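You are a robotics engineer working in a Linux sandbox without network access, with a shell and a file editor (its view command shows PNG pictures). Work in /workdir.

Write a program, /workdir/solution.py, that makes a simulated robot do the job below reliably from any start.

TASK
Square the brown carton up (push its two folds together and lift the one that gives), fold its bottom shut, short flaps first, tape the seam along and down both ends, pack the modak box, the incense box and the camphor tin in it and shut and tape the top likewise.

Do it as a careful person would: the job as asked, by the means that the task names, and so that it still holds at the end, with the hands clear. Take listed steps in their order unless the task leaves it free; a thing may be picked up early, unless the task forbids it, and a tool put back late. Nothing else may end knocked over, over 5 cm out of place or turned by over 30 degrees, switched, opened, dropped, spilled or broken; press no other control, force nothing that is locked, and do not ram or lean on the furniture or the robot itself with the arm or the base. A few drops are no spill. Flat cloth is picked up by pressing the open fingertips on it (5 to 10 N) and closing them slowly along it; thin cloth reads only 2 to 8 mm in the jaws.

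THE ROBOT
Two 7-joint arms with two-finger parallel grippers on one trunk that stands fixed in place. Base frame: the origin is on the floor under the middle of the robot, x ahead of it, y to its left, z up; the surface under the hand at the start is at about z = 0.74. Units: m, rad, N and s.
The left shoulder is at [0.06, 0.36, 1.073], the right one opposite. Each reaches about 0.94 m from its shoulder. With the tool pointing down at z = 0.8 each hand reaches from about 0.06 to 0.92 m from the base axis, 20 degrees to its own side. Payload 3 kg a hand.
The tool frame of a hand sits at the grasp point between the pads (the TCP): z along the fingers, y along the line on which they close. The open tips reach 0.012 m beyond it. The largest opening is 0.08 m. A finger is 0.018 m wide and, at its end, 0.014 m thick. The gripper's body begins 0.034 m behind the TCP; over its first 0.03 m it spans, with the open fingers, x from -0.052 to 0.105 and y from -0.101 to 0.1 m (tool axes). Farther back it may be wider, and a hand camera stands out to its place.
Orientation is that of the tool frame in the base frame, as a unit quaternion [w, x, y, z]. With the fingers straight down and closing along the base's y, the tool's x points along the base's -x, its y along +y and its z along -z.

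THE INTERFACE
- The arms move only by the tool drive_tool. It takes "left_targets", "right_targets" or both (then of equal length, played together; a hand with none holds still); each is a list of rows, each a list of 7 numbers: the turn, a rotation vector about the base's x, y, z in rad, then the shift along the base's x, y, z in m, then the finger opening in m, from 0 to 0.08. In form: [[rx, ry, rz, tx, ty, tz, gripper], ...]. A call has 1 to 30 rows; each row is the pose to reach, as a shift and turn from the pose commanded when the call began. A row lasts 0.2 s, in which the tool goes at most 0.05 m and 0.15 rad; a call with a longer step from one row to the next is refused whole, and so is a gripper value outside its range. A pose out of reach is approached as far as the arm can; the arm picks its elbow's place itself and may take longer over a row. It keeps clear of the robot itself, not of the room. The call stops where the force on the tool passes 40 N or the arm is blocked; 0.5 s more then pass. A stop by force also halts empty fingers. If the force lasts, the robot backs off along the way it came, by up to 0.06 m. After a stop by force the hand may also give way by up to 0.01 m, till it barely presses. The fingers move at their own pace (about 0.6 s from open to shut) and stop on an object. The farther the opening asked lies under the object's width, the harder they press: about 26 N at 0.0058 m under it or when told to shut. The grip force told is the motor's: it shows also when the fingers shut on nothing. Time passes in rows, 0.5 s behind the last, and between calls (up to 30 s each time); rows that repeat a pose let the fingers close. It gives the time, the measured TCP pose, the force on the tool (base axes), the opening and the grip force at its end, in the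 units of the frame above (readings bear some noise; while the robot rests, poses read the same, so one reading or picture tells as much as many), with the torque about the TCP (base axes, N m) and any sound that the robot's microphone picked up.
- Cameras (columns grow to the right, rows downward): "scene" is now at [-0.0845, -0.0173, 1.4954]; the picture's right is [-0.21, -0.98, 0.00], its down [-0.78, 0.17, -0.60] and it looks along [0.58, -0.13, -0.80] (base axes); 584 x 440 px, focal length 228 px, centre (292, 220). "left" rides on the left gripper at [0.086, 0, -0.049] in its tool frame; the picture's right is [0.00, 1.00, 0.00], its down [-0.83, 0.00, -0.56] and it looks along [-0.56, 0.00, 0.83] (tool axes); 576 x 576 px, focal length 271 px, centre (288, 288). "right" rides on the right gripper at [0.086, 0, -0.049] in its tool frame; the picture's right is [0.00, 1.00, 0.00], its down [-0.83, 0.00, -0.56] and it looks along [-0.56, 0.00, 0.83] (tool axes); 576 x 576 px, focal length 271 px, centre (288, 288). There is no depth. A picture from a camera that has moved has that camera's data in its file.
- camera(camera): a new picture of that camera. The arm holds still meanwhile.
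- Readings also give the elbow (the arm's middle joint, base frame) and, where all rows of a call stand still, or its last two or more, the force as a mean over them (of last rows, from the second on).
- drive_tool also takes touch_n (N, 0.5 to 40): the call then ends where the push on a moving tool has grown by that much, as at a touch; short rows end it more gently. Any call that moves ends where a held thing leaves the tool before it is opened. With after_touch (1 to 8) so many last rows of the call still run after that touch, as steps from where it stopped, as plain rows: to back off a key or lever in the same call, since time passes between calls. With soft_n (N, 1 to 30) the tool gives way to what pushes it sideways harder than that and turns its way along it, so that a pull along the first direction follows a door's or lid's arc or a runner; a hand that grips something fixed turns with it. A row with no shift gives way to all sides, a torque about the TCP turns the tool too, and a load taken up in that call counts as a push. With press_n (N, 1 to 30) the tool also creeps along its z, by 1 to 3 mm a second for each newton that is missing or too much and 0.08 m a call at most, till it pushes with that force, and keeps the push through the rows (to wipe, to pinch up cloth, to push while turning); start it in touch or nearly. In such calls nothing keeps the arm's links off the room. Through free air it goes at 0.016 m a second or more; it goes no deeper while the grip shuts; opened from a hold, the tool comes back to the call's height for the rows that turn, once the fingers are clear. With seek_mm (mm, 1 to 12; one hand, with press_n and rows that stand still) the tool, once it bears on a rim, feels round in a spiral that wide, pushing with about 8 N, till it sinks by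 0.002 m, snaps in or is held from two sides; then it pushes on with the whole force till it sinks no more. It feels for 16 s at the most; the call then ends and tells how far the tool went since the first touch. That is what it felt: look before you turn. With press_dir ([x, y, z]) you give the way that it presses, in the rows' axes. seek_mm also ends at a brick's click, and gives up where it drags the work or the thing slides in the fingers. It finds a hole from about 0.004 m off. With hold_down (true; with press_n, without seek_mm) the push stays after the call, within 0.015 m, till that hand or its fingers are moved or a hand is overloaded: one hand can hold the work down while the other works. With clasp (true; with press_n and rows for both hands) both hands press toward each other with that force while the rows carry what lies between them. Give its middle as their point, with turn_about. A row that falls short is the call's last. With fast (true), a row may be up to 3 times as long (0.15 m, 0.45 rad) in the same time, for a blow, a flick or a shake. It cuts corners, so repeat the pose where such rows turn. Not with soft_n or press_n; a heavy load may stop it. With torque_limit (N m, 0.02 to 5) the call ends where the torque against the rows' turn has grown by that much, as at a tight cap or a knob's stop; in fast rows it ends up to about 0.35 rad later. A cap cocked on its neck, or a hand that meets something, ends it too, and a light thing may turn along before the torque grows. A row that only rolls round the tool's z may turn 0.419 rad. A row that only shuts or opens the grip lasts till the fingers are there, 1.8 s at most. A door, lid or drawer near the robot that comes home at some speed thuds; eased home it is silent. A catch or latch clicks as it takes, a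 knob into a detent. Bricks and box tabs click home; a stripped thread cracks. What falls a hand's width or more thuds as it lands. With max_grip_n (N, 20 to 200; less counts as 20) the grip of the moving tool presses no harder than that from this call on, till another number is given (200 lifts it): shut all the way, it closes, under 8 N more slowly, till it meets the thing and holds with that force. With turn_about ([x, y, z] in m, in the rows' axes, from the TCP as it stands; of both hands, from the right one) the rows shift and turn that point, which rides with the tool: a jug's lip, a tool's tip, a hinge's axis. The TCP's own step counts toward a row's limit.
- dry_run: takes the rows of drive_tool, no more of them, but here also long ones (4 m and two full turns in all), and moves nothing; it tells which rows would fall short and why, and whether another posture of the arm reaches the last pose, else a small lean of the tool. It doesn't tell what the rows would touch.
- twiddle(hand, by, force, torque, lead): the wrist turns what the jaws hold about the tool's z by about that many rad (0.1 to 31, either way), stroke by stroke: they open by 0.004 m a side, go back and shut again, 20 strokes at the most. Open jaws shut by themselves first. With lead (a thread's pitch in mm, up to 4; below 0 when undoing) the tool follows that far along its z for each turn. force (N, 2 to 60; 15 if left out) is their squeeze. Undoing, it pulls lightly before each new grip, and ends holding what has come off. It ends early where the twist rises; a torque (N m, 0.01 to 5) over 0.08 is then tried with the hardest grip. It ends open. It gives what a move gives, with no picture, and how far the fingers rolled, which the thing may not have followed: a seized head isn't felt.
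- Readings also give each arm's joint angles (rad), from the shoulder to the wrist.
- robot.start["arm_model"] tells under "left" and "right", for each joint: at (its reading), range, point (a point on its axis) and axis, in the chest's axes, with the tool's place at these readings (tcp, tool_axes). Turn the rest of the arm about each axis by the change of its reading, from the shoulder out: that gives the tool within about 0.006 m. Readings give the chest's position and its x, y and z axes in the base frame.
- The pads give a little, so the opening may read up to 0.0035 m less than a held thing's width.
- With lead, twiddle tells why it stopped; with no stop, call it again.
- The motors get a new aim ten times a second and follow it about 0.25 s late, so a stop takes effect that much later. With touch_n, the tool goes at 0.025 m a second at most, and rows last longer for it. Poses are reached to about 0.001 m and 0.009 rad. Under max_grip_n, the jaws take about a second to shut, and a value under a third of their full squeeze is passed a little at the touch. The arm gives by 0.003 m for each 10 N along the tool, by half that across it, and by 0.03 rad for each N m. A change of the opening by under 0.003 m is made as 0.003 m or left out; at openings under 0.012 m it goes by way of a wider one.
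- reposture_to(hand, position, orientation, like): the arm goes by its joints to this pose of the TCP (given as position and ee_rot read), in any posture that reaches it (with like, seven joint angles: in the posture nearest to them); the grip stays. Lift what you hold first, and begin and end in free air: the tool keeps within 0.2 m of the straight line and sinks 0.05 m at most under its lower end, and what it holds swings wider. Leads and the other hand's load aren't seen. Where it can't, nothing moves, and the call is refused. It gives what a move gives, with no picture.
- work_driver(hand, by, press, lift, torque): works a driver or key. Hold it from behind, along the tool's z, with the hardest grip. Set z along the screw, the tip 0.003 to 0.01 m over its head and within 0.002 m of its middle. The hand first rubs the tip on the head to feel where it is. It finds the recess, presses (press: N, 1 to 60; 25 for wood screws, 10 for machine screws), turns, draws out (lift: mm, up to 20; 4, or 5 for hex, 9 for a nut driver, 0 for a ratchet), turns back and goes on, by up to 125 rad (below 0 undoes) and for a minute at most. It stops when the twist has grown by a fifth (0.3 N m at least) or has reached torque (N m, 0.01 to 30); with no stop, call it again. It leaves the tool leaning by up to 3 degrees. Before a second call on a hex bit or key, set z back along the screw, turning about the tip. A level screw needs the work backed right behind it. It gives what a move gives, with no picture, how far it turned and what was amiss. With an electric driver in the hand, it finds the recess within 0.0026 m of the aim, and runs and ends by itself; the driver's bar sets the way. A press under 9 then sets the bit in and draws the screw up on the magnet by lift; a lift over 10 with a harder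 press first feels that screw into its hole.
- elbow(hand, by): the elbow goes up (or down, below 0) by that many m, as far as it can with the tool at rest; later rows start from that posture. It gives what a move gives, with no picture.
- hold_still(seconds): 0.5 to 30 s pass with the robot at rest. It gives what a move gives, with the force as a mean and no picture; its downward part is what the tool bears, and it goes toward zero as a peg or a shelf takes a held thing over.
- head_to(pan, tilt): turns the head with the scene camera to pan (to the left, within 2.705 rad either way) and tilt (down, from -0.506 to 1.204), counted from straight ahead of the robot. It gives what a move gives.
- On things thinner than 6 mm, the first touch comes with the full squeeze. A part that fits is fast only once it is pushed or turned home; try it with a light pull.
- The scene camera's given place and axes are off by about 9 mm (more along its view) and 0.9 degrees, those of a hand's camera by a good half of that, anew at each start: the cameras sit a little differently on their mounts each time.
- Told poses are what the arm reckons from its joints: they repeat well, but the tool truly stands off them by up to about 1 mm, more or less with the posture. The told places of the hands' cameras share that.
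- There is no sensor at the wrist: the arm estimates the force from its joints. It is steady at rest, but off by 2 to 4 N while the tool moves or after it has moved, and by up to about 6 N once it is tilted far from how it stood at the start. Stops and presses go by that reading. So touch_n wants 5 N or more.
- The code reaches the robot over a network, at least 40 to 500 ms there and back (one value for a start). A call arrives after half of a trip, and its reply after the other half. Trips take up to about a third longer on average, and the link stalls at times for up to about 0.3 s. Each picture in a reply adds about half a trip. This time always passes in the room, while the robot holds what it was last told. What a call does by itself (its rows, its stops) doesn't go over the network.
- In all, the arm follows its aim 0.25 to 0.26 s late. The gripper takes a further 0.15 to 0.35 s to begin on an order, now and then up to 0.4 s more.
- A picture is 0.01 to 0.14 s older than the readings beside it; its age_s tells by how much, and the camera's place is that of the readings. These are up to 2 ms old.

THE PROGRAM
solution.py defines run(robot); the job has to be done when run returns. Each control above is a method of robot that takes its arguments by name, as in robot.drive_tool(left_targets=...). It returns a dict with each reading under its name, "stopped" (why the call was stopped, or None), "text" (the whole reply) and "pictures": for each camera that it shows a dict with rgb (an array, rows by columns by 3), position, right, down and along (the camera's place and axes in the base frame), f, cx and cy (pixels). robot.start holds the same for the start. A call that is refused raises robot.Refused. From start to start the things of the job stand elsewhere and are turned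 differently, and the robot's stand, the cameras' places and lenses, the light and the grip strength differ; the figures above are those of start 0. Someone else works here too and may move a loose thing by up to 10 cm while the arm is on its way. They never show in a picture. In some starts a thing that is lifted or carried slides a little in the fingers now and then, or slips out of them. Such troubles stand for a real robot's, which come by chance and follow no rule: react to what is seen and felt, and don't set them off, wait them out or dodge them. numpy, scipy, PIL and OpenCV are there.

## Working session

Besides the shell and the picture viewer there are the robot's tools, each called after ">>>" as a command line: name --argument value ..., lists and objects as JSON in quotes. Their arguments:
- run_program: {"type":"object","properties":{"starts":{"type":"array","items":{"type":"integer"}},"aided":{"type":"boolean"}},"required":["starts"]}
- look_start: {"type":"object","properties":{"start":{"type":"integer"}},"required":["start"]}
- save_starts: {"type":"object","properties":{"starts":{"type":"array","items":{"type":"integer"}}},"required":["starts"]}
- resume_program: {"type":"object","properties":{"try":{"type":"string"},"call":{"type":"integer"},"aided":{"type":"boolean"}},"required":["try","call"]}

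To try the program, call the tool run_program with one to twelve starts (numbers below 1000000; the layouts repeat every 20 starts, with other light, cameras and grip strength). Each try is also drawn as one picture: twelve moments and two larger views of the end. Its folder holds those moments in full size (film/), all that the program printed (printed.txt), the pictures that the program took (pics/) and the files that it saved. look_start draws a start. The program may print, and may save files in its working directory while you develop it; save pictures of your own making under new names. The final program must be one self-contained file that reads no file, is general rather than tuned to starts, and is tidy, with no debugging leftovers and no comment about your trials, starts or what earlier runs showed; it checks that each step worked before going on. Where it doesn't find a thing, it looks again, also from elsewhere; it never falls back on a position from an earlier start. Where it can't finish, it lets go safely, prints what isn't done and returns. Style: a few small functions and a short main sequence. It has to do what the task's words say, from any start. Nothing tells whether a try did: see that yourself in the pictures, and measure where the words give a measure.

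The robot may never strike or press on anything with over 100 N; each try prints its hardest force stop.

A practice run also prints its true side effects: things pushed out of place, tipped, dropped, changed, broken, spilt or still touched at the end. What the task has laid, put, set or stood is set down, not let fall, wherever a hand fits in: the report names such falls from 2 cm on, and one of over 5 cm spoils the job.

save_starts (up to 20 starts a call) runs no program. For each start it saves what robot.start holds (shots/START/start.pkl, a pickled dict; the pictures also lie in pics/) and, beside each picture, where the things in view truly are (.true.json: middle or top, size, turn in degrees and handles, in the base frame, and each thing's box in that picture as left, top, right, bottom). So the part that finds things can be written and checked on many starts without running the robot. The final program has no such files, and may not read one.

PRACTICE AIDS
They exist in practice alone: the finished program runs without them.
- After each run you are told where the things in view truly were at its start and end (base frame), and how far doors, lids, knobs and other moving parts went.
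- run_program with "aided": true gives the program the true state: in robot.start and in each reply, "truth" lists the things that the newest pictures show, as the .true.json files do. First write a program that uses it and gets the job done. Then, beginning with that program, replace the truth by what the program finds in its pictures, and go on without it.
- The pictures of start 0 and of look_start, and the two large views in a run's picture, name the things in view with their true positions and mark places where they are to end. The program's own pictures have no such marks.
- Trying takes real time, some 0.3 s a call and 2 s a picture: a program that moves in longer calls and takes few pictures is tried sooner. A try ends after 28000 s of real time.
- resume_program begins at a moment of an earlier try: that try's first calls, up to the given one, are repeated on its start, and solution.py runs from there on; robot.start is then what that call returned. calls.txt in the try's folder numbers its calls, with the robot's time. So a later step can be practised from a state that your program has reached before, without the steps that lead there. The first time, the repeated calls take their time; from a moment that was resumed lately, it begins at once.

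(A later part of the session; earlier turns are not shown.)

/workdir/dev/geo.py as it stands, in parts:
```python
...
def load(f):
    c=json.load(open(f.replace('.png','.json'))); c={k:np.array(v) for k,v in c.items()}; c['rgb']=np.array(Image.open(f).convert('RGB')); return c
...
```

```bash
cd /workdir/dev; for f in e13 e14 e15 e16 e20; do echo "#### $f"; cat $f.py; done; cat build.sh
```

```text
#### e13
def run(robot):
    b = Bot(robot)
    def rep(t): print(t, 'FL', b.force('left'),'FR', b.force('right'),[l[:90] for l in b.last['text'].split('\n') if 'sound' in l or 'heard' in l],end=''); b.tr()
    C=V(.452,-.164,.907); Q=rot(Z,-45)
    def P(x,y,h,R,g=None): return C+Q@V(x,y,h)-Q@R@V(0,0,.012),Q@R,g   # fingertip
    # drag the carton by pressing its flaps flat
    A2=down(-90)
    b.go(left=[P(0,.05,.12,A2,.08),P(0,0,.07,A2)]); b.go(left=P(0,0,-.004,A2),step=.01); rep('press')
    C=V(.42,-.16,.907); Q=rot(Z,-32)
    b.go(left=P(0,0,-.002,A2),step=.01,turn=.05); rep('drag')
    b.go(left=[P(0,0,.07,A2),P(-.05,.1,.15,A2)],step=.02)
    c,yaw=b.box(); print(c,yaw); C=V(c[0],c[1],.907); Q=rot(Z,yaw); T=-Q@Y
    t=20; Rg=rot(Y,-t)@np.diag([-1,1,-1.]); G0=rot(Z,10)
    pg=V(.381,-.533,.769)+.04*G0@X
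    RL=rot(Z,-45)@rot(Y,-35)@down(0)
    b.go(left=[P(-.12,.05,.15,RL)],right=[(pg+V(0,0,.25),G0@Rg,.06),(pg+V(0,0,.06),)]); b.go(right=(pg,),step=.015); b.go(right=(None,None,0.)); b.go(right=(pg+V(0,0,.3),))
    def G(s,h,be):
        u=-Z*np.cos(be*D)-T*np.sin(be*D); v=-T*np.cos(be*D)+Z*np.sin(be*D); M=np.column_stack([u,v,np.cross(u,v)])
        return C+T*s+Z*h-.195*u+.034*v, M@Rg
    b.go(right=[G(.05,.1,0),G(-.14,.08,-10),G(-.14,-.045,-15)]); b.show()
    if b.go(left=[P(-.05,-.055,.12,RL),P(0,-.055,.06,RL)]): return
    b.show()
    b.go(left=P(0,-.055,.02,RL),step=.01); rep('a')
    b.go(left=P(0,-.055,.003,RL),step=.01); rep('b')
    b.go(left=P(0,-.055,-.003,RL),step=.01); rep('c'); b.pic('scene'); b.pic('left'); b.pic('right')
    b.gun=True; b.pic('scene'); rep('')
#### e14
def run(robot):
    b = Bot(robot); b.gun=True
    def rep(t): print(t, 'FL', (Q.T@b.force('left')).round(0),'FR', (Q.T@b.force('right')).round(0),(Q.T@V(*b.last['right_ft_torque'])).round(1),b.last['right_gripper_width'],[l[6:40] for l in b.last['text'].split('\n') if 'sound' in l or 'heard' in l],end=''); T=b.truth(b.last); print([int(T[n]['now']) for n in T if 'bottom flap' in n and ('front' in n or 'back' in n)], T.get('brown carton inside',{}).get('top'),T.get('brown carton inside',{}).get('yaw'))
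    C=V(.417,-.158,.907); Q=rot(Z,-33); T=-Q@Y
    def P(x,y,h,R,g=None): return C+Q@V(x,y,h)-Q@R@V(0,0,.012),Q@R,g   # fingertip
    t=20; Rg=rot(Y,-t)@np.diag([-1,1,-1.])
    def G(s,h,be):
        u=-Z*np.cos(be*D)-T*np.sin(be*D); v=-T*np.cos(be*D)+Z*np.sin(be*D); M=np.column_stack([u,v,np.cross(u,v)])
        return C+T*s+Z*h-.195*u+.034*v, M@Rg
    b.go(right=G(-.118,-.047,-15),step=.005); 
    b.go(right=G(-.109,-.047,-15),step=.005); rep('109')
    b.go(right=G(-.109,0,-15),step=.005); rep('up')
    b.go(right=[G(-.108,.008,-15),G(-.1,.012,-15),G(-.09,.012,-15)],step=.003); rep('edge')
    b.go(right=[G(-.07,.011,-15)],step=.005); rep('top');
    b.go(right=[G(-.055,.011,-15)],step=.005); rep('top');
    b.go(right=[G(-.062,.011,-15)],step=.005); rep('back');
    b.go(right=[G(-.068,.011,-15)],step=.005); rep('back');
    RL=rot(Z,-45)@rot(Y,-35)@down(0); R2=rot(Y,-35)@down(0)
    b.go(left=P(0,-.055,.03,RL),step=.004); rep('left up')
    b.go(left=[P(-.055,-.02,.03,R2),P(-.055,-.02,-.001,R2)],step=.01); rep('side'); b.pic('left')
    for s,be in((-.03,-10),(.03,-5),(.09,0)):
        b.go(right=[G(s,.010,be)],step=.008); rep(s)
    b.pic('scene'); b.pic('left')
#### e15
def run(robot):
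    b = Bot(robot); b.gun=True
    def rep(t): print(t, 'FL', (Q.T@b.force('left')).round(0),'FR', (Q.T@b.force('right')).round(0),(Q.T@V(*b.last['right_ft_torque'])).round(1),b.last['right_gripper_width'],[l[6:40] for l in b.last['text'].split('\n') if 'sound' in l or 'heard' in l],end=''); T=b.truth(b.last); print([int(T[n]['now']) for n in T if 'bottom flap' in n and ('front' in n or 'back' in n)], T.get('brown carton inside',{}).get('top'),T.get('brown carton inside',{}).get('yaw'))
    C=V(.417,-.158,.907); Q=rot(Z,-33); T=-Q@Y
    def P(x,y,h,R,g=None): return C+Q@V(x,y,h)-Q@R@V(0,0,.012),Q@R,g   # fingertip
    t=20; Rg=rot(Y,-t)@np.diag([-1,1,-1.])
    def G(s,h,be):
        u=-Z*np.cos(be*D)-T*np.sin(be*D); v=-T*np.cos(be*D)+Z*np.sin(be*D); M=np.column_stack([u,v,np.cross(u,v)])
        return C+T*s+Z*h-.195*u+.034*v, M@Rg
    ab=Rg.T@V(.195,-.034,0)
    def g(L,step=.005): b.go(right=L,step=step,about=ab)
    b.go(left=(b.cmd['left'][0]-V(0,0,.007),)); rep('hold')
    g([G(.09,.011,44)],.012); rep('tilt')
    g([G(.1033+.0115*np.sin(a*D),.0115*np.cos(a*D),44) for a in (0,30,60,90)],.004); rep('corner')
    for h in (-.01,-.03,-.048): g([G(.112,h,44)]); rep(h)
    b.pic('scene')
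    for be in (38,32,26,20):
        g([G(.112,-.048,be)]); rep(be)
    b.pic('scene')
    g([G(.125,-.048,25)]); rep('off')
    g([G(.16,-.04,25)]); rep('off'); b.pic('scene')
    g([G(.2,.1,10)],.03)
    p,R=b.pose('left'); b.go(left=[(p+V(0,0,.06),),(p+V(-.02,.2,.1),)]); b.pic('scene')
#### e16
def run(robot):
    b = Bot(robot); b.gun=True
    def rep(t): print(t, 'FL', (Q.T@b.force('left')).round(0),'FR', (Q.T@b.force('right')).round(0),(Q.T@V(*b.last['right_ft_torque'])).round(1),b.last['right_gripper_width'],[l[6:40] for l in b.last['text'].split('\n') if 'sound' in l or 'heard' in l],end=''); T=b.truth(b.last); print([int(T[n]['now']) for n in T if 'bottom flap' in n and ('front' in n or 'back' in n)], T.get('brown carton inside',{}).get('top'),T.get('brown carton inside',{}).get('yaw'))
    C=V(.417,-.158,.907); Q=rot(Z,-33); T=-Q@Y
    def P(x,y,h,R,g=None): return C+Q@V(x,y,h)-Q@R@V(0,0,.012),Q@R,g   # fingertip
    t=20; Rg=rot(Y,-t)@np.diag([-1,1,-1.])
    def G(s,h,be):
        u=-Z*np.cos(be*D)-T*np.sin(be*D); v=-T*np.cos(be*D)+Z*np.sin(be*D); M=np.column_stack([u,v,np.cross(u,v)])
        return C+T*s+Z*h-.195*u+.034*v, M@Rg
    G0=rot(Z,10); pg=V(.381,-.533,.769)+.04*G0@X
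    b.go(right=[(V(.42,-.5,1.15),),(pg+V(0,0,.2),G0@Rg),(pg+V(0,0,.02),)]); b.go(right=(pg+V(0,0,.001),),step=.005); b.go(right=(None,None,.06)); b.go(right=(pg+V(0,0,.25),))
    b.go(right=b.cam_pose(C+T*.1-Z*.05,C+T*.25+Z*.06,np.cross(Z,T))); b.pic('right')
    b.go(right=(V(.42,-.55,1.1),down(0)))
    b.go(left=[(V(.45,.15,1.1),down(-60)),b.cam_pose(C-T*.1-Z*.05,C-T*.25+Z*.06,-np.cross(Z,T))]); b.pic('left'); b.pic('scene'); rep('')
#### e20
def run(robot):
    b = Bot(robot)
    def rep(t): print(t, 'FL', (Q.T@b.force('left')).round(0),'FR', (Q.T@b.force('right')).round(0),end=''); T=b.truth(b.last); print([(T[n]["centre"]) for n in ("brown carton left wall","brown carton right wall") if n in T])
    c=V(.4705,-.16); Q=rot(Z,-7)
    def H(sg,rho,tau,z,d,g):
        R=Q@rot(Y,-rho)@rot(X,-sg*(90-tau))@down(sg*90)
        return V(c[0],c[1],z)+Q@V(0,sg*(.1033+d+.0105*abs(np.sin(tau*D))),0)-R@V(0,0,.0107),R,g
    def to(L,**k): return b.go(left=[H(1,0,tl,z-dz,d,0.) for r,tr,tl,z,d,dz in L],right=[H(-1,r,tr,z,d,.06) for r,tr,tl,z,d,dz in L],about=V(0,0,.0107),**k)
    b.pic('scene'); d=-.005; z=.838; zz=.92
    to([(0,12,25,z,.015,-.004)]); to([(0,12,25,z,d,-.004)],step=.005); rep('grip')
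    Q=rot(Z,3); to([(0,12,25,zz,d,-.004),(0,0,25,zz,d,.005)],step=.015); rep('up'); b.pic('scene')
    for r in(45,90,135,180):
        to([(a,0,25,zz,d,.005) for a in np.linspace(r-45,r,7)[1:]],step=.015); rep(r)
        if r==90: b.pic('scene')
    to([(180,0,11,zz,d,.005)]); rep('swap'); to([(180,-53,11,zz,d,.005)]); rep('swap'); b.pic('scene')
    to([(180,-53,11,.83,d,.005)],step=.012); rep('low')
    to([(180,-53,11,.812,d,.005)],step=.004); rep('down'); b.pic('scene')
    to([(180,-53,11,.812,.004,.005),(180,-50,20,.84,.03,0),(180,-50,45,.98,.08,0)],step=.02); b.pic('scene'); rep('free')
#!/bin/bash
cd /workdir/dev; cat "$@" > ../solution.py; python3 -m py_compile ../solution.py
```

```bash
cd /workdir; tail -5 runs/038_start15/calls.txt | cut -c1-200; ls runs/038_start15 runs/038_start15/pics | head -40; cat shots/15/pics/*scene*.true.json | python3 -c "
import json,sys
d=json.load(sys.stdin)
for k,v in d.items():
    if k!='things': print(k,v)
for t in d['things']: print(t)
"; cat dev/sc.py dev/mont.py
```

```text
169 387.6 s drive_tool
170 389.5 s drive_tool
171 389.9 s camera
172 393.4 s drive_tool
173 393.8 s camera
runs/038_start15:
calls.txt
film
film.png
pics
printed.txt
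solution.py

runs/038_start15/pics:
209_scene.json
209_scene.png
213_scene.json
213_scene.png
216_scene.json
216_scene.png
221_scene.json
221_scene.png
224_scene.json
224_scene.png
226_scene.json
226_scene.png
time_s 0.0
{'name': 'modak box', 'centre': [0.37, 0.11, 0.76], 'size': [0.1, 0.055, 0.04], 'yaw': -90.0, 'tilt': 0, 'foot_top_z': [0.74, 0.78], 'box': [232, 228, 265, 251]}
{'name': 'brown carton inside', 'top': [0.417, -0.13, 0.813], 'size': [0.188, 0.128], 'yaw': -90.0}
{'name': 'incense box', 'centre': [0.47, 0.11, 0.755], 'size': [0.085, 0.045, 0.03], 'yaw': -90.0, 'tilt': 0, 'foot_top_z': [0.74, 0.77], 'box': [237, 208, 262, 224]}
{'name': 'camphor tin', 'centre': [0.57, 0.11, 0.757], 'size': [0.049, 0.049, 0.035], 'yaw': -90.0, 'tilt': 0, 'foot_top_z': [0.74, 0.775], 'box': [243, 187, 257, 202]}
{'name': 'carton leaflet', 'centre': [0.76, -0.18, 0.873], 'size': [0.42, 0.193, 0.265], 'yaw': -90.0, 'tilt': 0, 'foot_top_z': [0.74, 1.005], 'box': [264, 91, 379, 178]}
{'name': 'brown carton back top flap', 'centre': [0.543, -0.27, 0.751], 'handles': [[0.571, -0.27, 0.751]], 'moves': 'turns', 'axis': [0.0, 1.0, 0.0], 'pivot': [0.508, -0.27, 0.751], 'now': 0.0, 'shut_open': [90.0, 0.0], 'box': [324, 186, 379, 203]}
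{'name': 'brown carton back wall', 'centre': [0.46, -0.27, 0.751], 'moves': 'turns', 'axis': [-1.0, 0.0, 0.0], 'pivot': [0.46, -0.37, 0.749], 'now': 178.0, 'shut_open': [90.0, 0.0], 'box': [326, 200, 388, 225]}
{'name': 'brown carton front top flap', 'centre': [0.543, -0.13, 0.742], 'handles': [[0.571, -0.13, 0.742]], 'moves': 'turns', 'axis': [0.0, -1.0, 0.0], 'pivot': [0.508, -0.13, 0.742], 'now': 0.0, 'shut_open': [90.0, 0.0]}
{'name': 'red tape gun', 'centre': [0.47, -0.5, 0.769], 'size': [0.307, 0.125, 0.058], 'yaw': 10.0, 'tilt': 0, 'foot_top_z': [0.74, 0.798], 'handles': [[0.381, -0.533, 0.769]], 'box': [395, 166, 453, 239]}
{'name': 'brown carton left top flap', 'centre': [0.539, -0.1, 0.748], 'handles': [[0.567, -0.1, 0.748]], 'moves': 'turns', 'axis': [0.0, 1.0, -0.03], 'pivot': [0.504, -0.1, 0.748], 'now': 0.0, 'shut_open': [90.0, 0.0], 'box': [288, 190, 326, 207]}
{'name': 'brown carton back bottom flap', 'centre': [0.376, -0.27, 0.751], 'handles': [[0.349, -0.302, 0.751]], 'moves': 'turns', 'axis': [0.0, -1.0, 0.0], 'pivot': [0.411, -0.27, 0.751], 'now': 0.0, 'shut_open': [90.0, 0.0], 'box': [332, 221, 393, 243]}
{'name': 'brown carton left wall', 'centre': [0.46, -0.1, 0.748], 'moves': 'turns', 'axis': [-1.0, 0.0, 0.0], 'pivot': [0.46, -0.17, 0.749], 'now': 2.0, 'shut_open': [90.0, 0.0], 'box': [288, 204, 330, 228]}
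{'name': 'brown carton front bottom flap', 'centre': [0.376, -0.13, 0.742], 'handles': [[0.348, -0.098, 0.742]], 'moves': 'turns', 'axis': [0.0, 1.0, 0.0], 'pivot': [0.411, -0.13, 0.742], 'now': 0.0, 'shut_open': [90.0, 0.0], 'box': [291, 226, 351, 247]}
{'name': 'brown carton left bottom flap', 'centre': [0.38, -0.1, 0.748], 'handles': [[0.352, -0.122, 0.749]], 'moves': 'turns', 'axis': [0.0, -1.0, 0.03], 'pivot': [0.415, -0.1, 0.748], 'now': 0.0, 'shut_open': [90.0, 0.0], 'box': [291, 224, 333, 246]}
import sys,glob,os
from PIL import Image
import subprocess
run=sorted(glob.glob('/workdir/runs/*'))[-1] if sys.argv[1]=='-' else glob.glob('/workdir/runs/'+sys.argv[1]+'*')[0]
n=int(sys.argv[2]); fs=sorted(glob.glob(run+'/pics/*.png')); fs=fs[-n:] if len(sys.argv)<4 else fs[-n:][:int(sys.argv[3])]; out=[]
for f in fs:
    im=Image.open(f)
    if 'scene' in f: im=im.crop((190,70,430,310)).resize((576,576),Image.LANCZOS)
    o='/tmp/'+os.path.basename(f); im.save(o); out.append(o)
subprocess.run(['python3','/workdir/dev/mont.py','a',str(min(len(out),3 if len(out) in(3,5,6,9) else 4)),'0.85']+out)
import sys,glob
from PIL import Image, ImageDraw
out=sys.argv[1]; cols=int(sys.argv[2]); sc=float(sys.argv[3]); fs=sys.argv[4:]
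ims=[Image.open(f).convert('RGB') for f in fs]
ims=[im.resize((int(im.width*sc),int(im.height*sc)),Image.LANCZOS) for im in ims]
w=max(i.width for i in ims);h=max(i.height for i in ims)
M=Image.new('RGB',(w*cols,h*((len(ims)+cols-1)//cols)))
for i,im in enumerate(ims):
    ImageDraw.Draw(im).text((3,3),fs[i].split('/')[-1],fill=(255,255,0),stroke_width=1,stroke_fill=(0,0,0)); M.paste(im,((i%cols)*w,(i//cols)*h))
M.save('/workdir/pics/'+out+'.png')
```

```bash
cd /workdir/dev; cat kin.py caps.py k4.py geo.py; head -40 k3.py
```

```text
import pickle, numpy as np
from lib import *
ST=pickle.load(open('/workdir/shots/15/start.pkl','rb'))
class Arm:
    def __init__(s,h):
        m=ST['arm_model'][h]; c=np.array(ST['chest position']); s.h=h
        s.at=np.array(m['at']); s.rng=np.array(m['range']); s.pt=np.array(m['point'])+c; s.ax=np.array([unit(a) for a in m['axis']])
        s.tcp=np.array(m['tcp'])+c; s.R=Rot.from_matrix(np.array(m['tool_axes']).T).as_matrix()
    def fk(s,q):
        R=np.eye(3); t=np.zeros(3); P=[];A=[]
        for i in range(7):
            p=R@s.pt[i]+t; a=R@s.ax[i]; P.append(p);A.append(a)
            d=q[i]-s.at[i]; K=np.array([[0,-a[2],a[1]],[a[2],0,-a[0]],[-a[1],a[0],0]]); Q=np.eye(3)+np.sin(d)*K+(1-np.cos(d))*K@K
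            R=Q@R; t=Q@(t-p)+p
        return R@s.tcp+t,R@s.R,np.array(P),np.array(A)
    def ik(s,p,R,q,it=60,null=0.05):
        q=np.array(q,float); mid=s.rng.mean(1); half=(s.rng[:,1]-s.rng[:,0])/2
        for k in range(it):
            p0,R0,P,A=s.fk(q); e=np.r_[p-p0,.3*rv(R@R0.T)]
            J=np.vstack([np.cross(A,p0-P).T,.3*A.T]); Ji=J.T@np.linalg.inv(J@J.T+1e-4*np.eye(6))
            x=(q-mid)/half; g=-np.sign(x)*np.abs(x)**3*null*4
            dq=Ji@e+(np.eye(7)-Ji@J)@g*(k<it-8); dq*=min(1,.3/np.abs(dq).max())
            q=np.clip(q+dq,s.rng[:,0],s.rng[:,1])
        p0,R0,P,A=s.fk(q); err=np.linalg.norm(np.r_[p-p0,.3*rv(R@R0.T)])
        return q,err,np.minimum(q-s.rng[:,0],s.rng[:,1]-q).min()
    def path(s,W,q,verbose=True):
        cur=s.fk(q)[:2]; out=[]
        for p,R in W:
            d=rv(R@cur[1].T); k=int(max(1,np.linalg.norm(p-cur[0])/.04,np.linalg.norm(d)/.15)); worst=0;mm=9
            for j in range(1,k+1):
                q,e,m=s.ik(cur[0]+(p-cur[0])*j/k,Rot.from_rotvec(d*j/k).as_matrix()@cur[1],q,it=14); worst=max(worst,e);mm=min(mm,m)
            cur=(p,R); out.append((q,worst,mm))
            if verbose: P=s.fk(q)[2]; print(np.round(p,3),'q',np.round(q,2),'err %.3f marg %.2f'%(worst,mm),'elb',np.round(P[3],2),'wr',np.round(P[5],2))
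        return out
ARM={h:Arm(h) for h in('left','right')}
if __name__=='__main__':
    print(ARM['right'].fk([-0.138,-0.278,-0.199,2.567,-0.072,0.85,-0.283])[:2])
    q=[-0.138,-0.278,-0.199,2.567,-0.072,0.85,-0.283]
    for yaw in (0,30,60,90,120):
        print('tool z yaw',yaw)
        Q=rot(Z,yaw); s_=Q@Y; R0=frame(Q@X,-s_); c=V(.45,-.13,.84); W=[(V(.45,-.4,1.05),down(10))]
        for sp,a in((-.11,45),(-.1,20),(.1,0),(.11,-45)):
            u=s_*np.sin(a*D)-Z*np.cos(a*D); R=frame(Q@X,np.cross(-(Q@X),u)); W.append((c+s_*sp-.19*u,R))
        ARM['right'].path(W,q)
from kin import *
def caps(h,q,gun=None):
    p,R,P,A=ARM[h].fk(q); sg=SG[h]
    S=P[1]; W=P[5]; a3=A[2]*np.sign(A[2]@(P[3]-S)); a5=A[4]*np.sign(A[4]@(W-P[3])); z=R[:,2]; y=R[:,1]; x=R[:,0]
    F=p-z*.2104
    C={'base':(V(S[0],S[1],.78),S,.07),'sh':(S-.06*A[1],S+.06*A[1],.065),'up':(S,S+.3*a3,.06),'elb':(P[3]-.06*A[3],P[3]+.06*A[3],.06),
       'fa':(W-.37*a5,W-.21*a5,.06),'fb':(W-.2*a5+.06*sg*A[5],W+.085*sg*A[5],.04),'l6':(W-.01*sg*A[5],W+.07*sg*A[5],.052),'l67':(W,F,.05),
       'l7':(F,F+.085*z,.047),'l7b':(F-.035*z,F,.056),'hand':(p-.066*z-.072*y,p-.066*z+.072*y,.032),'fing':(p-.03*z,p,.018),'cam':(p+.093*x-.066*z,p+.03*x-.095*z,.016),'con':(p-.036*x-.065*z,p-.036*x-.066*z,.022)}
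    if gun is not None:
        u,v,w=(R@gun).T
        C['handle']=(p-.08*u,p+.03*u,.022); C['roll']=(p+.082*u+.027*v,p+.083*u+.027*v,.06); C['nose']=(p+.13*u-.02*v,p+.19*u-.033*v,.025)
    return C
SG={'left':-1,'right':1}
def segd(a,b,c,d):
    t=np.linspace(0,1,9)[:,None]; P=a+(b-a)*t; e=d-c; s=np.clip((P-c)@e/(e@e),0,1)[:,None]
    return np.linalg.norm(P-c-s*e,axis=1).min()
def clear(C1,C2):
    return min((segd(a,b,c,d)-r-s,n,m) for n,(a,b,r) in C1.items() for m,(c,d,s) in C2.items())
def selfclear(C):
    return clear({k:v for k,v in C.items() if k in('base','sh','up')},{k:v for k,v in C.items() if k in('l6','l7','hand','cam','handle','roll','nose','fb')})
def draw(c,Cs,im):
    import cv2
    from geo import proj
    for C in Cs:
        for n,(a,b,r) in C.items():
            for t in np.linspace(0,1,4):
                P=a+(b-a)*t; z=(P-c['position'])@c['along']
                if z>.05: cv2.circle(im,tuple(int(k*2) for k in proj(c,P)),int(2*c['f']*r/z),(255,0,0) if n!='fb' else (0,0,255),1)
if __name__=='__main__':
    from geo import *
    import cv2
    c=load('/workdir/runs/021_start15/pics/130_scene.png'); im=cv2.resize(c['rgb'],None,fx=2,fy=2)
    ql=[0.05,-0.12,0.88,2.33,0.19,0.76,-0.57]; qr=[0.44,0.67,-0.11,1.29,0.82,2.63,0.94]
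    print(ARM['left'].fk(ql)[2],ARM['left'].fk(ql)[3])
    draw(c,[caps('left',ql),caps('right',qr)],im); Image.fromarray(im).save('/workdir/pics/a.png'); print(clear(caps('left',ql),caps('right',qr)))
from caps import *
def follow(h,W,q,null=0.,wt=None):
    A=ARM[h]; cur=A.fk(q)[:2]; out=[]
    for p,R in W:
        d=rv(R@cur[1].T); k=int(max(1,np.linalg.norm(p-cur[0])/.02,np.linalg.norm(d)/.07))
        for j in range(1,k+1):
            q,e,m=A.ik(cur[0]+(p-cur[0])*j/k,Rot.from_rotvec(d*j/k).as_matrix()@cur[1],q,it=10,null=null)
        cur=(p,R); out.append(q)
    return out
def mk(C,Q):
    T=-Q@Y
    def G(s,h,be):
        u=-Z*np.cos(be*D)-T*np.sin(be*D); v=-T*np.cos(be*D)+Z*np.sin(be*D); M=np.column_stack([-u,v,-np.cross(u,v)])
        return C+T*s+Z*h-.195*u+.034*v, M
    return G
if __name__=='__main__':
  pg=V(.381,-.533,.769)+.04*rot(Z,10)@X; q0=[0.23,0.13,-0.61,2.73,0.23,0.31,-0.77]
  for null in(0,.005,.02,.05):
    G=mk(V(.449,-.183,.907),rot(Z,-2))
    print(null,follow('right',[(pg,down(10)),(pg+V(0,0,.3),down(10)),G(.2,.08,0),G(-.15,.08,-10),G(-.15,-.05,-20)],q0,null)[-1].round(2),'true [ 0.78  1.09 -0.51  0.93  1.32  2.62  1.13]')
    G=mk(V(.452,-.164,.907),rot(Z,-45))
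    print(null,follow('right',[(pg,down(10)),(pg+V(0,0,.3),down(10)),G(.05,.1,0),G(-.14,.08,-10),G(-.14,-.04,-20)],q0,null)[-1].round(2),'true [ 0.39  0.92 -0.24  1.17  1.43  2.12  1.3 ]')
  q=[0.39,0.92,-0.24,1.17,1.43,2.12,1.3]; print(ARM['right'].fk(q)[2]); print({k:(v[0].round(2),v[1].round(2)) for k,v in caps('right',q).items() if k in('fb','l6','l7')})
  import json; print([t for t in json.load(open('/workdir/shots/15/pics/000_scene.true.json')) if 'leaf' in t['name']])
import json,numpy as np
from PIL import Image
np.set_printoptions(precision=4,suppress=True,linewidth=200)
def load(f):
    c=json.load(open(f.replace('.png','.json'))); c={k:np.array(v) for k,v in c.items()}; c['rgb']=np.array(Image.open(f).convert('RGB')); return c
def ray(c,u,v):
    d=c['along']+c['right']*(u-c['cx'])/c['f']+c['down']*(v-c['cy'])/c['f']; return d/np.linalg.norm(d)
def hit(c,u,v,z):
    d=ray(c,u,v); return c['position']+d*(z-c['position'][2])/d[2]
def tri(obs):
    A=np.zeros((3,3));b=np.zeros(3)
    for c,u,v in obs:
        d=ray(c,u,v);M=np.eye(3)-np.outer(d,d);A+=M;b+=M@c['position']
    return np.linalg.solve(A,b)
def proj(c,p):
    d=np.asarray(p)-c['position']; z=d@c['along']; return np.stack([c['cx']+c['f']*(d@c['right'])/z,c['cy']+c['f']*(d@c['down'])/z],-1)
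from k4 import *
import sys
qr0=[0.23,0.13,-0.61,2.73,0.23,0.31,-0.77]; ql0=[0.618,-0.241,0.105,2.344,0.028,1.037,0.705]
def leaf(C,x0):
    e=unit(V(.193,0,.265)); best=9
    for k,(a,b,r) in C.items():
        for p in (a,b):
            q=p-V(x0,0,.74); t=np.clip(q@e,0,.328); d=q-t*e; d[1]=0
            best=min(best,np.linalg.norm(d)-r)
    return best
def marg(h,q): A=ARM[h]; return np.minimum(q-A.rng[:,0],A.rng[:,1]-q).min()
def err(h,q,p): return np.linalg.norm(ARM[h].fk(q)[0]-p)
def test(t,Tdeg,c,d,top,lam=35):
    Rg=rot(Y,-t)@np.diag([-1,1,-1.]); T=rot(Z,Tdeg)@X; w=np.cross(Z,T); C=V(*c,top); Q=rot(Z,Tdeg+90)
    def P(s,h,be):
        u=-Z*np.cos(be*D)-T*np.sin(be*D); v=-T*np.cos(be*D)+Z*np.sin(be*D); G=np.column_stack([u,v,np.cross(u,v)])
        return C+T*s+Z*h-.196*u+.035*v, G@Rg
    G0=rot(Z,10); W=[(V(.42,-.526,.8),G0@Rg),(V(.42,-.526,1.05),G0@Rg),P(0.05,.1,0),P(-.13,.06,-15)]
    W+=[P(-.12,-.05,-15),P(-.1,.012,-15),P(-.06,.012,-10),P(0,.012,0),P(.1,.012,10),P(.112,-.05,42),P(.112,-.05,25)]
    o=follow('right',W,qr0,.005)[4:]; W=W[4:]; CR=[caps('right',q,Rg.T) for q in o]
    s='R m %.2f e %.3f self %.3f leaf %.3f'%(min(marg('right',q) for q in o),max(err('right',q,w_[0]) for q,w_ in zip(o,W)),min(selfclear(k) for k in CR)[0],min(leaf(k,c[0]+d) for k in CR))
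    for psi in(-45,45):
        R=lambda ps:Q@rot(Z,ps)@rot(Y,-lam)@down(0)
        WL=[(V(.45,.1,1.05),down(0)),(C+T*.05+Z*.1,R(psi)),(C+T*.05+Z*.01,R(psi)),(C-w*.06+Z*.01-T*.0,R(0))]
        ol=follow('left',WL,ql0,.005)[2:]
        cl=[clear(caps('left',ol[i>2]),CR[i])for i in range(7)]
        big=[clear({k:v for k,v in caps('left',ol[i>2]).items()},{k:v for k,v in CR[i].items() if k not in('roll','nose','handle')})for i in range(7)]
        s+=' | L m %.2f e %.3f gun %.3f %s/%s arm %.3f %s/%s'%(min(marg('left',q) for q in ol),err('left',ol[0],WL[2][0]),*min(cl),*min(big))
    return s
if __name__=='__main__':
  for c,d in(((.37,-.15),.22),((.43,-.22),.28),((.51,-.15),.25)):
   for top in(.909,.842):
    for t in (0,20):
      for Td in(-100,-115,-130):
        print(c,top,t,Td,test(t,Td,c,d,top))
```

```bash
cd /workdir; python3 dev/sc.py 038 3; cat dev/layouts.py; python3 dev/layouts.py 2>&1 | head -60
```

```text
import json,numpy as np,cv2,pickle
from geo import *
tiles=[]
S=400 # px per m
for s in range(20):
    c=load(f'/workdir/shots/{s}/pics/000_scene.png'); T=json.load(open(f'/workdir/shots/{s}/pics/000_scene.true.json')); T=T if isinstance(T,list) else T['things']
    xs=np.arange(.95,.15,-1/S); ys=np.arange(.42,-.78,-1/S)
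    P=np.stack([*np.meshgrid(xs,ys,indexing='ij'),np.full((len(xs),len(ys)),.74)],-1); uv=proj(c,P).astype('f4')
    im=cv2.remap(c['rgb'],uv[...,0],uv[...,1],cv2.INTER_CUBIC).copy()
    px=lambda p:(int((.42-p[1])*S),int((.95-p[0])*S))
    for t in T:
        if 'size' in t and 'centre' in t:
            a=np.radians(t['yaw']);u=np.array([np.cos(a),np.sin(a)]);v=np.array([-u[1],u[0]]);c0=np.array(t['centre'][:2])
            cv2.polylines(im,[np.array([px(c0+i*u*t['size'][0]/2+j*v*t['size'][1]/2) for i,j in((1,1),(1,-1),(-1,-1),(-1,1))])],True,(0,255,255),1)
    for x in (.3,.5,.7):
        for y in(.2,0,-.2,-.4,-.6): cv2.circle(im,px((x,y)),2,(255,0,0) if y else (0,0,255),-1)
    cv2.putText(im,str(s),(5,22),0,.8,(255,0,0),2); tiles.append(im)
M=np.vstack([np.hstack(tiles[i*4:i*4+4]) for i in range(5)]); Image.fromarray(M).save('/workdir/pics/a.png'); print(M.shape)
(1600, 1920, 3)
```

View /workdir/pics/a.png

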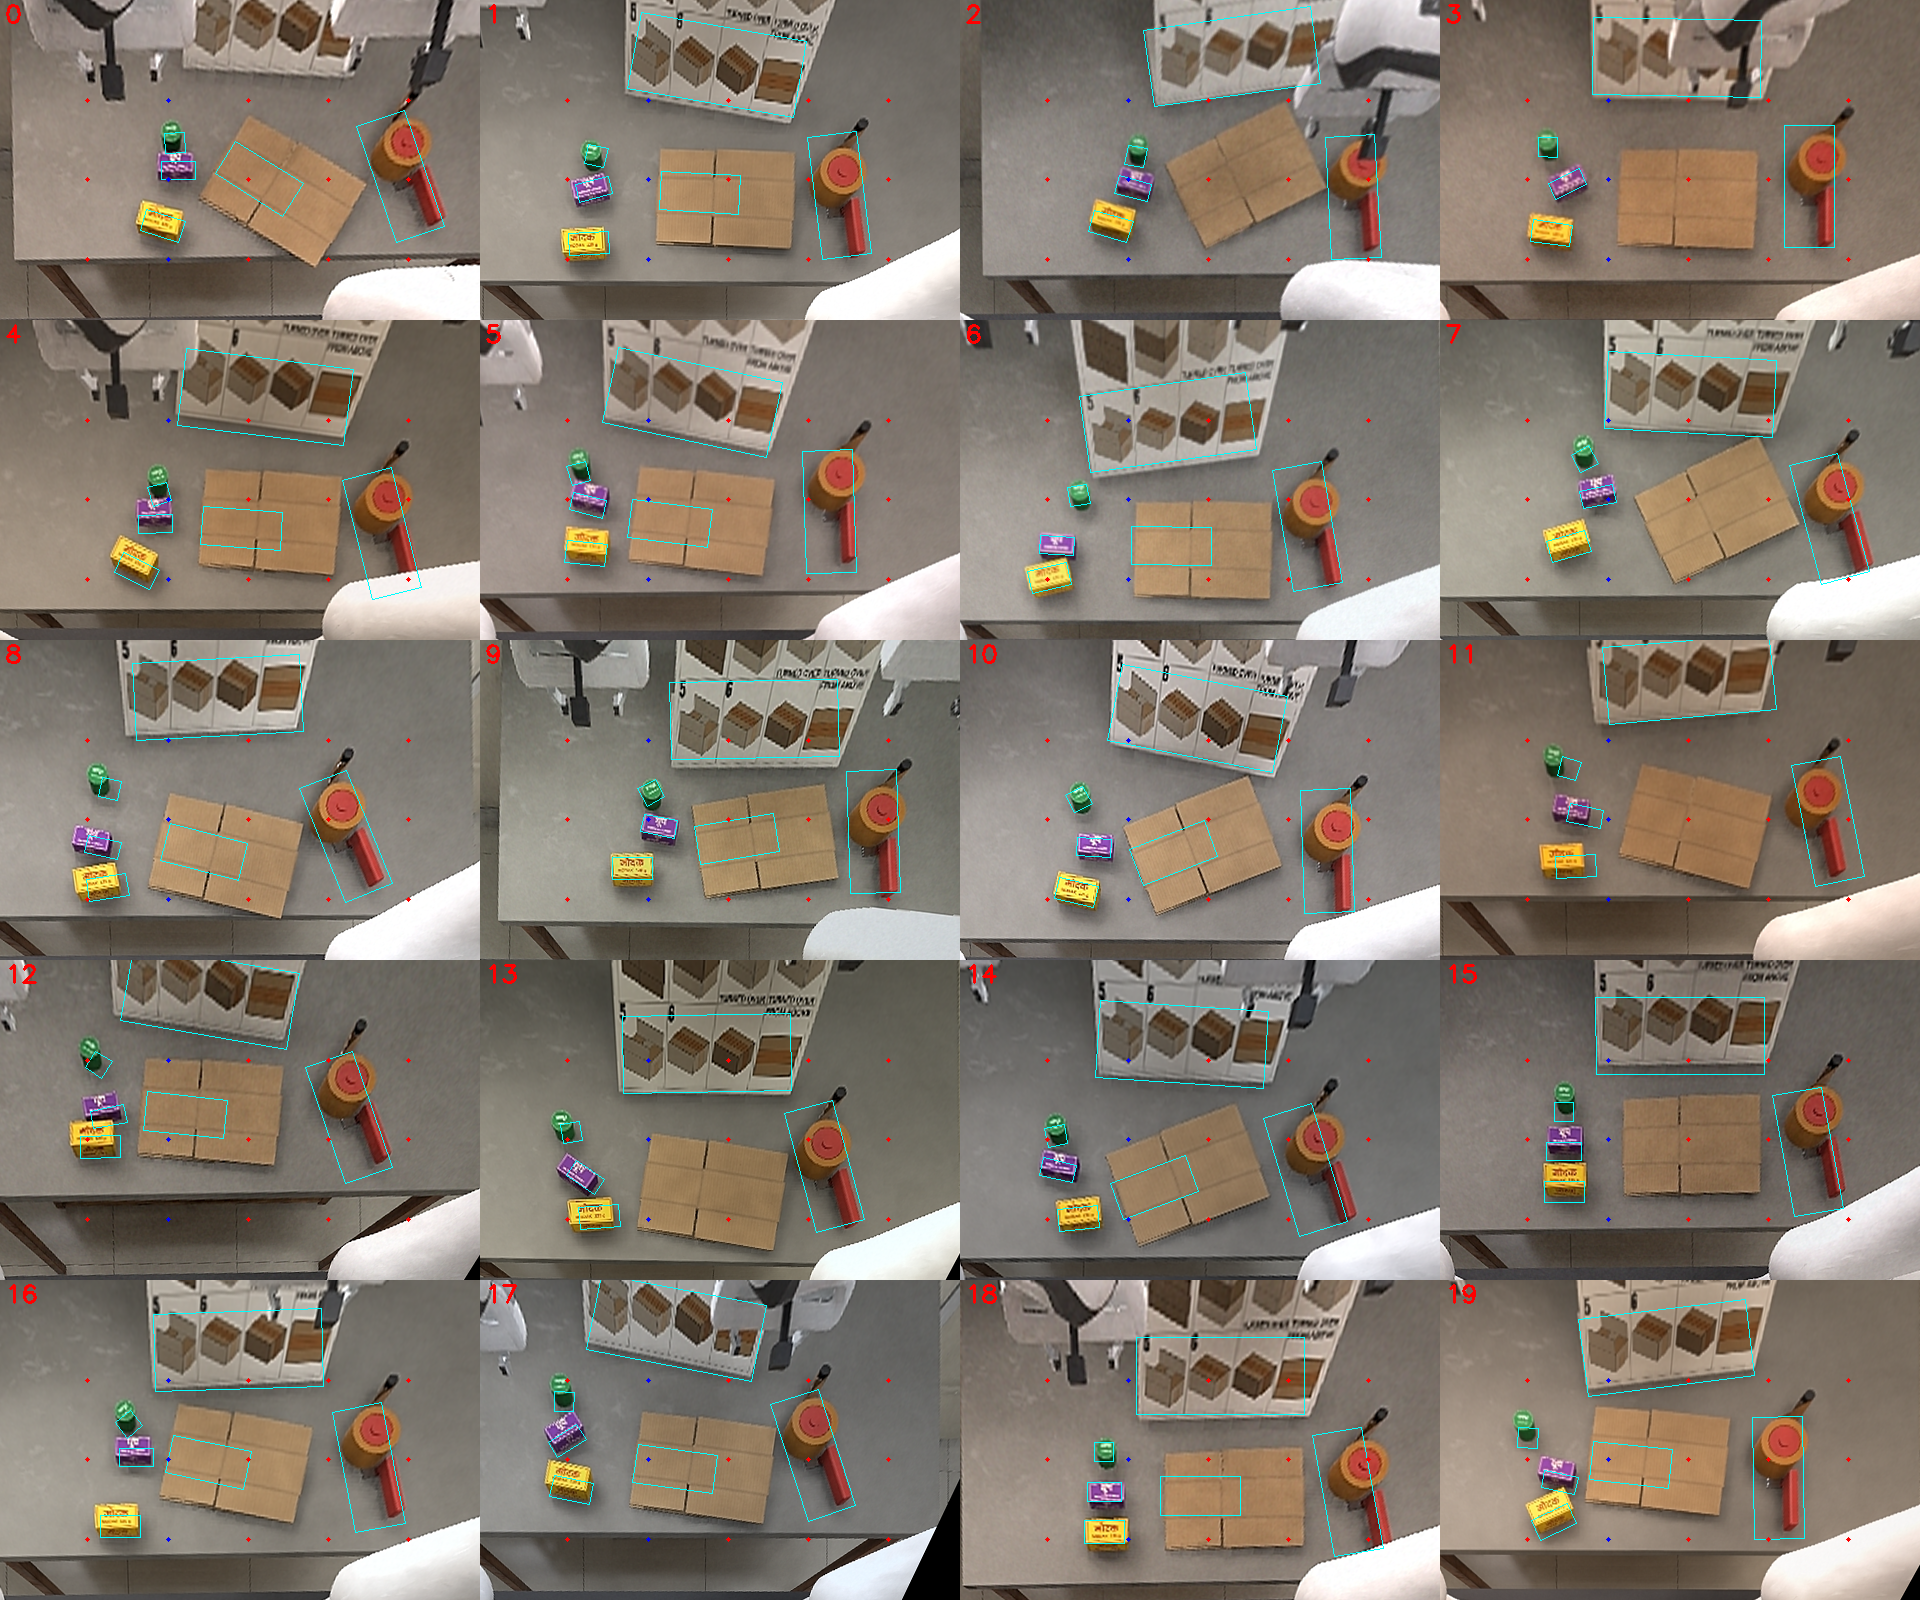

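```bash
cd /workdir; grep -l "rel" runs/*/printed.txt; for r in 012 013 014 015; do echo == $r; cut -c1-260 runs/${r}_start15/printed.txt | head -16; done; tail -12 runs/038_start15/printed.txt | cut -c1-250
```

```text
runs/006_start15/printed.txt
runs/007_start15/printed.txt
runs/015_start15/printed.txt
runs/016_start15/printed.txt
runs/017_start15/printed.txt
== 012
at FL [-1.3 -1.9  0.1] 0.0801    TR  bbf=0 bw=139 lbf=0 fbf=0 rbf=-0 lw=41 rw=41 btf=0 ltf=0 rtf=-0 | carton [0.459, -0.209, 0.742] y-90.0 t0 bwp [0.459, -0.414, 0.836] in [0.417, -0.209, 0.813]
shut FL [-1.3 -1.4  0.8] 0.0032    TR  bbf=-14 fbf=0 rbf=-0 lbf=0 bw=158 rw=22 lw=22 btf=0 rtf=1 ltf=-2 | carton [0.451, -0.185, 0.768] y-90.0 t15 bwp [0.464, -0.415, 0.821] in [0.429, -0.185, 0.848]
up FL [-1.  -0.2 -2.9] 0.0032    TR  bbf=-7 lbf=0 fbf=0 bw=134 rbf=-0 lw=46 rw=46 btf=0 ltf=-1 rtf=1 | carton [0.402, -0.163, 0.894] y-90.0 t83 bwp [0.503, -0.361, 0.907] in [0.468, -0.162, 0.944]
 FL [-1.  -0.2 -2.9] 0.0032    TR  bbf=-7 lbf=0 fbf=0 bw=134 rbf=-0 lw=46 rw=46 btf=0 ltf=-1 rtf=1 | carton [0.402, -0.163, 0.894] y-90.0 t83 bwp [0.503, -0.361, 0.907] in [0.468, -0.162, 0.944]
down FL [-1.3 -0.4 13.9] 0.0032    TR  bbf=-0 lbf=0 fbf=0 rbf=-0 bw=137 lw=43 rw=43 btf=0 ltf=-1 ftf=2 rtf=1 | carton [0.401, -0.157, 0.859] y-90.0 t90 bwp [0.497, -0.36, 0.859]
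 FL [-1.3 -0.4 13.9] 0.0032    TR  bbf=-0 lbf=0 fbf=0 rbf=-0 bw=137 lw=43 rw=43 btf=0 ltf=-1 ftf=2 rtf=1 | carton [0.401, -0.157, 0.859] y-90.0 t90 bwp [0.497, -0.36, 0.859]
== 013
free FL [ 0.6 -0.8 -1.3] FR [-1.4  1.1 -0.4] 0.0301 0.05    TR  bbf=-3 lbf=0 fbf=0 rbf=-0 bw=137 lw=43 rw=43 ltf=-1 btf=0 ftf=2 rtf=1 | carton [0.401, -0.157, 0.859] y-90.0 t90 bwp [0.497, -0.36, 0.859]
grip FL [ 1.3 -1.3  1.2] FR [-3.5  0.3  0.6] 0.0032 0.0032    TR  bbf=-1 fbf=1 lbf=0 rbf=-0 bw=138 lw=42 rw=42 ltf=-1 btf=0 rtf=1 ftf=0 | carton [0.401, -0.157, 0.859] y-90.0 t89 bwp [0.499, -0.36, 0.86]
70 FL [-0.1 -2.2 -0.2] FR [-2.5  1.4 -0.6] 0.0032 0.0032    TR  lbf=0 bbf=-1 rbf=-0 fbf=1 lw=69 bw=111 rw=69 ltf=-1 btf=0 rtf=1 ftf=0 | carton [0.376, -0.174, 0.863] y-89.0 t89 bwp [0.51, -0.322, 0.864]
90 FL [-0.3 -2.  -0.1] FR [-1.8  2.3 -1. ] 0.0032 0.0032    TR  lbf=-2 rbf=-0 bbf=-1 fbf=1 lw=89 bw=91 rw=89 ltf=-1 btf=0 rtf=1 ftf=0 | carton [0.37, -0.188, 0.862] y-89.0 t89 bwp [0.513, -0.289, 0.864]
110 FL [-1.3 -3.3  0.9] FR [-2.4  2.5 -1.5] 0.0032 0.0032    TR  lbf=-8 rbf=-2 bbf=-1 fbf=1 lw=109 rw=109 bw=71 ltf=-1 rtf=1 btf=0 ftf=0 | carton [0.376, -0.203, 0.863] y-89.0 t89 bwp [0.511, -0.256, 0.864]
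130 FL [ 0.5 -2.4 -0.4] FR [-1.6  4.5 -0.1] 0.0032 0.0032    TR  rbf=-8 lbf=-12 bbf=-1 fbf=1 lw=128 rw=128 bw=52 ltf=-1 rtf=1 btf=0 ftf=0 | carton [0.393, -0.215, 0.862] y-89.0 t89 bwp [0.505, -0.226, 0.864]
140 FL [ 0.  -8.4  0.4] FR [-3.1  7.  -1. ] 0.0032 0.0032    TR  rbf=-9 lbf=-14 bbf=-1 fbf=1 lw=135 rw=135 bw=45 ltf=-1 rtf=1 btf=0 ftf=0 | carton [0.403, -0.219, 0.862] y-88.0 t89 bwp [0.503, -0.216, 0.864] in [0.474, -0.216, 0.906]
95 FL [-0.3 -0.1 -0.6] FR [-2.6  0.8 -2.2] 0.0032 0.0032    TR  lbf=-4 rbf=-2 bbf=-2 fbf=1 lw=95 bw=85 rw=95 ltf=-1 btf=0 rtf=1 ftf=0 | carton [0.371, -0.193, 0.862] y-89.0 t89 bwp [0.513, -0.28, 0.865]
free FL [-1.3 -0.6  0.2] FR [-1.8  1.1  0.9] 0.0032 0.0403    TR  lbf=-3 bbf=-3 rbf=-2 lw=92 bw=88 fbf=1 rw=92 ltf=-1 btf=0 ftf=0 rtf=1 | carton [0.371, -0.187, 0.859] y-90.0 t88 bwp [0.513, -0.28, 0.864]
== 014
free FL [-1.2 -0.7 -0.8] FR [-1.7  0.2  0.9]    TR  rbf=-2 lbf=-1 fbf=1 bbf=-3 rw=91 lw=91 bw=89 ltf=-1 ftf=0 btf=0 | carton [0.373, -0.186, 0.859] y-88.0 t90 bwp [0.518, -0.279, 0.859] in [0.445, -0.184, 0.901]
[4]  t=139.8 stop=None
    l p=[ 0.4492 -0.089   1.2039] err=[-0.8 -0.1  0.3] rerr=0.4 F=[-0.9  0.2  1.4] T=[-0.02, 0.0, 0.15] w=0.0403 g=0.1 q=[-0.85  1.02  1.84  2.22 -0.69  0.48 -0.35]
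    r p=[ 0.45   -0.2501  1.12  ] err=[ 0.  -0.1  0. ] rerr=0.4 F=[-2.1  0.9 -1.2] T=[-0.12, -0.23, -0.05] w=0.0 g=27.8 q=[ 0.68 -0.5  -0.35  2.41 -0.18  1.21 -1.13]
[7]  t=145.0 stop=None
    l p=[ 0.4501 -0.0889  1.2034] err=[ 0.1 -0.  -0.2] rerr=0.4 F=[-1.2 -1.4  2.4] T=[0.18, -0.03, 0.28] w=0.0403 g=0.1 q=[-0.85  1.02  1.84  2.22 -0.69  0.47 -0.35]
    r p=[ 0.4503 -0.2505  1.12  ] err=[ 0.3 -0.5  0. ] rerr=0.3 F=[-0.1  0.  -0.4] T=[0.1, 0.05, -0.05] w=0.0801 g=0.1 q=[ 0.39 -0.48 -0.1   2.42 -0.05  1.19  0.32]
[9]  t=149.2 stop=None
    l p=[ 0.4501 -0.0888  1.2034] err=[ 0.1  0.1 -0.2] rerr=0.4 F=[-0.8 -0.8  0.8] T=[0.05, -0.01, 0.22] w=0.0403 g=0.0 q=[-0.85  1.02  1.84  2.22 -0.69  0.47 -0.35]
    r p=[ 0.4502 -0.25    1.1198] err=[ 0.2  0.  -0.2] rerr=0.4 F=[-1.4  0.2 -0.3] T=[-0.01, -0.17, 0.02] w=0.0801 g=0.0 q=[ 0.11 -0.48  0.14  2.42  0.07  1.19  1.79]
[11]  t=154.0 stop=None
    l p=[ 0.45   -0.0885  1.2035] err=[ 0.   0.4 -0.1] rerr=0.4 F=[-1.4 -0.3  0.2] T=[-0.2, -0.17, 0.35] w=0.0403 g=0.0 q=[-0.85  1.02  1.84  2.22 -0.69  0.47 -0.35]
    r p=[ 0.4497 -0.28    1.1597] err=[-0.3  0.  -0.3] rerr=0.2 F=[-3.3  4.  -0.9] T=[-0.05, 0.01, -0.22] w=0.0801 g=0.1 q=[ 1.02 -0.96 -1.13  2.58  0.64  1.05 -0.25]
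== 015
free FL [-0.8 -0.6 -0.8] FR [-1.8  0.3  0.9]    TR  rbf=-2 lbf=-1 fbf=1 bbf=-3 rw=91 lw=91 bw=89 rtf=1 ltf=-1 ftf=0 btf=0 | carton [0.373, -0.186, 0.859] y-88.0 t90 bwp [0.518, -0.279, 0.859] in [0.445, -0.184, 0.901]
30 FL [-0.8  6.8 -0.7] FR [-1.6 -4.1 -0.7]    TR  rbf=40 lbf=39 rw=90 lw=90 fbf=1 bbf=-3 bw=90 rtf=1 ltf=-1 ftf=0 btf=0 | carton [0.37, -0.186, 0.869] y-88.0 t92 bwp [0.515, -0.282, 0.863] in [0.443, -0.184, 0.908]
60 FL [-1.1  7.6  2.8] FR [-1.3 -6.   1.7]    TR  lbf=61 rbf=62 lw=89 rw=89 fbf=1 bbf=-3 bw=91 ltf=-1 rtf=1 ftf=0 btf=2 | carton [0.373, -0.187, 0.859] y-88.0 t90 bwp [0.518, -0.282, 0.859] in [0.445, -0.184, 0.901]
90 FL [-0.2  3.2  6.3] FR [-2.3 -3.4  4. ]    TR  lbf=97 rbf=96 lw=89 rw=89 fbf=1 bbf=-3 bw=91 ltf=-1 rtf=1 ftf=0 btf=2 | carton [0.373, -0.187, 0.859] y-88.0 t90 bwp [0.518, -0.282, 0.859] in [0.445, -0.184, 0.901]
rel FL [-1.2 -1.5  0.5] FR [-2.3  0.6 -1.7]    TR  rbf=50 lbf=51 rw=89 lw=89 fbf=1 bbf=-3 bw=91 rtf=1 ltf=-1 ftf=1 btf=1 | carton [0.372, -0.186, 0.859] y-88.0 t90 bwp [0.518, -0.283, 0.859]
120 FL [-1.2  1.2 12.3] FR [-2.4  1.   8.1]    TR  lbf=121 rbf=121 lw=89 rw=89 fbf=1 bbf=-3 bw=91 rtf=1 ltf=-1 ftf=0 btf=2 | carton [0.373, -0.186, 0.859] y-88.0 t90 bwp [0.519, -0.282, 0.859]
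135 FL [ 3.6 -6.2 29.2] FR [-6.9  8.5 37.2]    TR  lbf=122 rbf=122 lw=89 rw=89 fbf=1 bw=91 bbf=-3 rtf=1 ltf=-1 ftf=-1 btf=3 | carton [0.374, -0.185, 0.859] y-88.0 t90 bwp [0.52, -0.282, 0.859] in [0.446, -0.183, 0.901]
rel FL [-1.8 -0.8  0.8] FR [-1.7  1.9 -0.6]    TR  lbf=68 rbf=68 lw=88 rw=88 fbf=1 bbf=-3 bw=92 ltf=-1 rtf=1 ftf=1 btf=1 | carton [0.372, -0.185, 0.859] y-87.0 t90 bwp [0.518, -0.282, 0.859]
grip FL [-2. 12.  1.] FR [ -5. -10.   0.][[0.485, -0.059, 0.859], [0.459, -0.261, 0.859]]
up FL [-2. 11.  1.] FR [-5. -9. -1.][[0.468, -0.058, 0.94], [0.476, -0.262, 0.942]]
45 FL [-1. 12.  0.] FR [ -5. -11.  -1.][[0.452, -0.059, 0.935], [0.461, -0.262, 0.935]]
90 FL [-2. 13.  0.] FR [ -3. -10.  -1.][[0.445, -0.059, 0.918], [0.455, -0.263, 0.919]]
135 FL [-2. 12.  0.] FR [ -3. -10.  -4.][[0.451, -0.059, 0.903], [0.461, -0.262, 0.904]]
180 FL [-1. 12.  1.] FR [ -2. -10.  -2.][[0.466, -0.058, 0.896], [0.477, -0.262, 0.898]]
swap FL [-2. 12. -0.] FR [ -3. -11.  -2.][[0.467, -0.058, 0.896], [0.477, -0.262, 0.898]]
swap FL [-2. 11. -1.] FR [ -2. -11.   0.][[0.466, -0.058, 0.896], [0.475, -0.261, 0.891]]
low FL [-3. 10.  0.] FR [ -3. -10.   0.][[0.466, -0.058, 0.807], [0.476, -0.261, 0.802]]
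down FL [-3. 11.  6.] FR [ -1. -10.  -0.][[0.466, -0.059, 0.79], [0.475, -0.262, 0.79]]
free FL [-1. -1. -1.] FR [-3. -0. -1.][[0.465, -0.059, 0.79], [0.475, -0.262, 0.79]]
```

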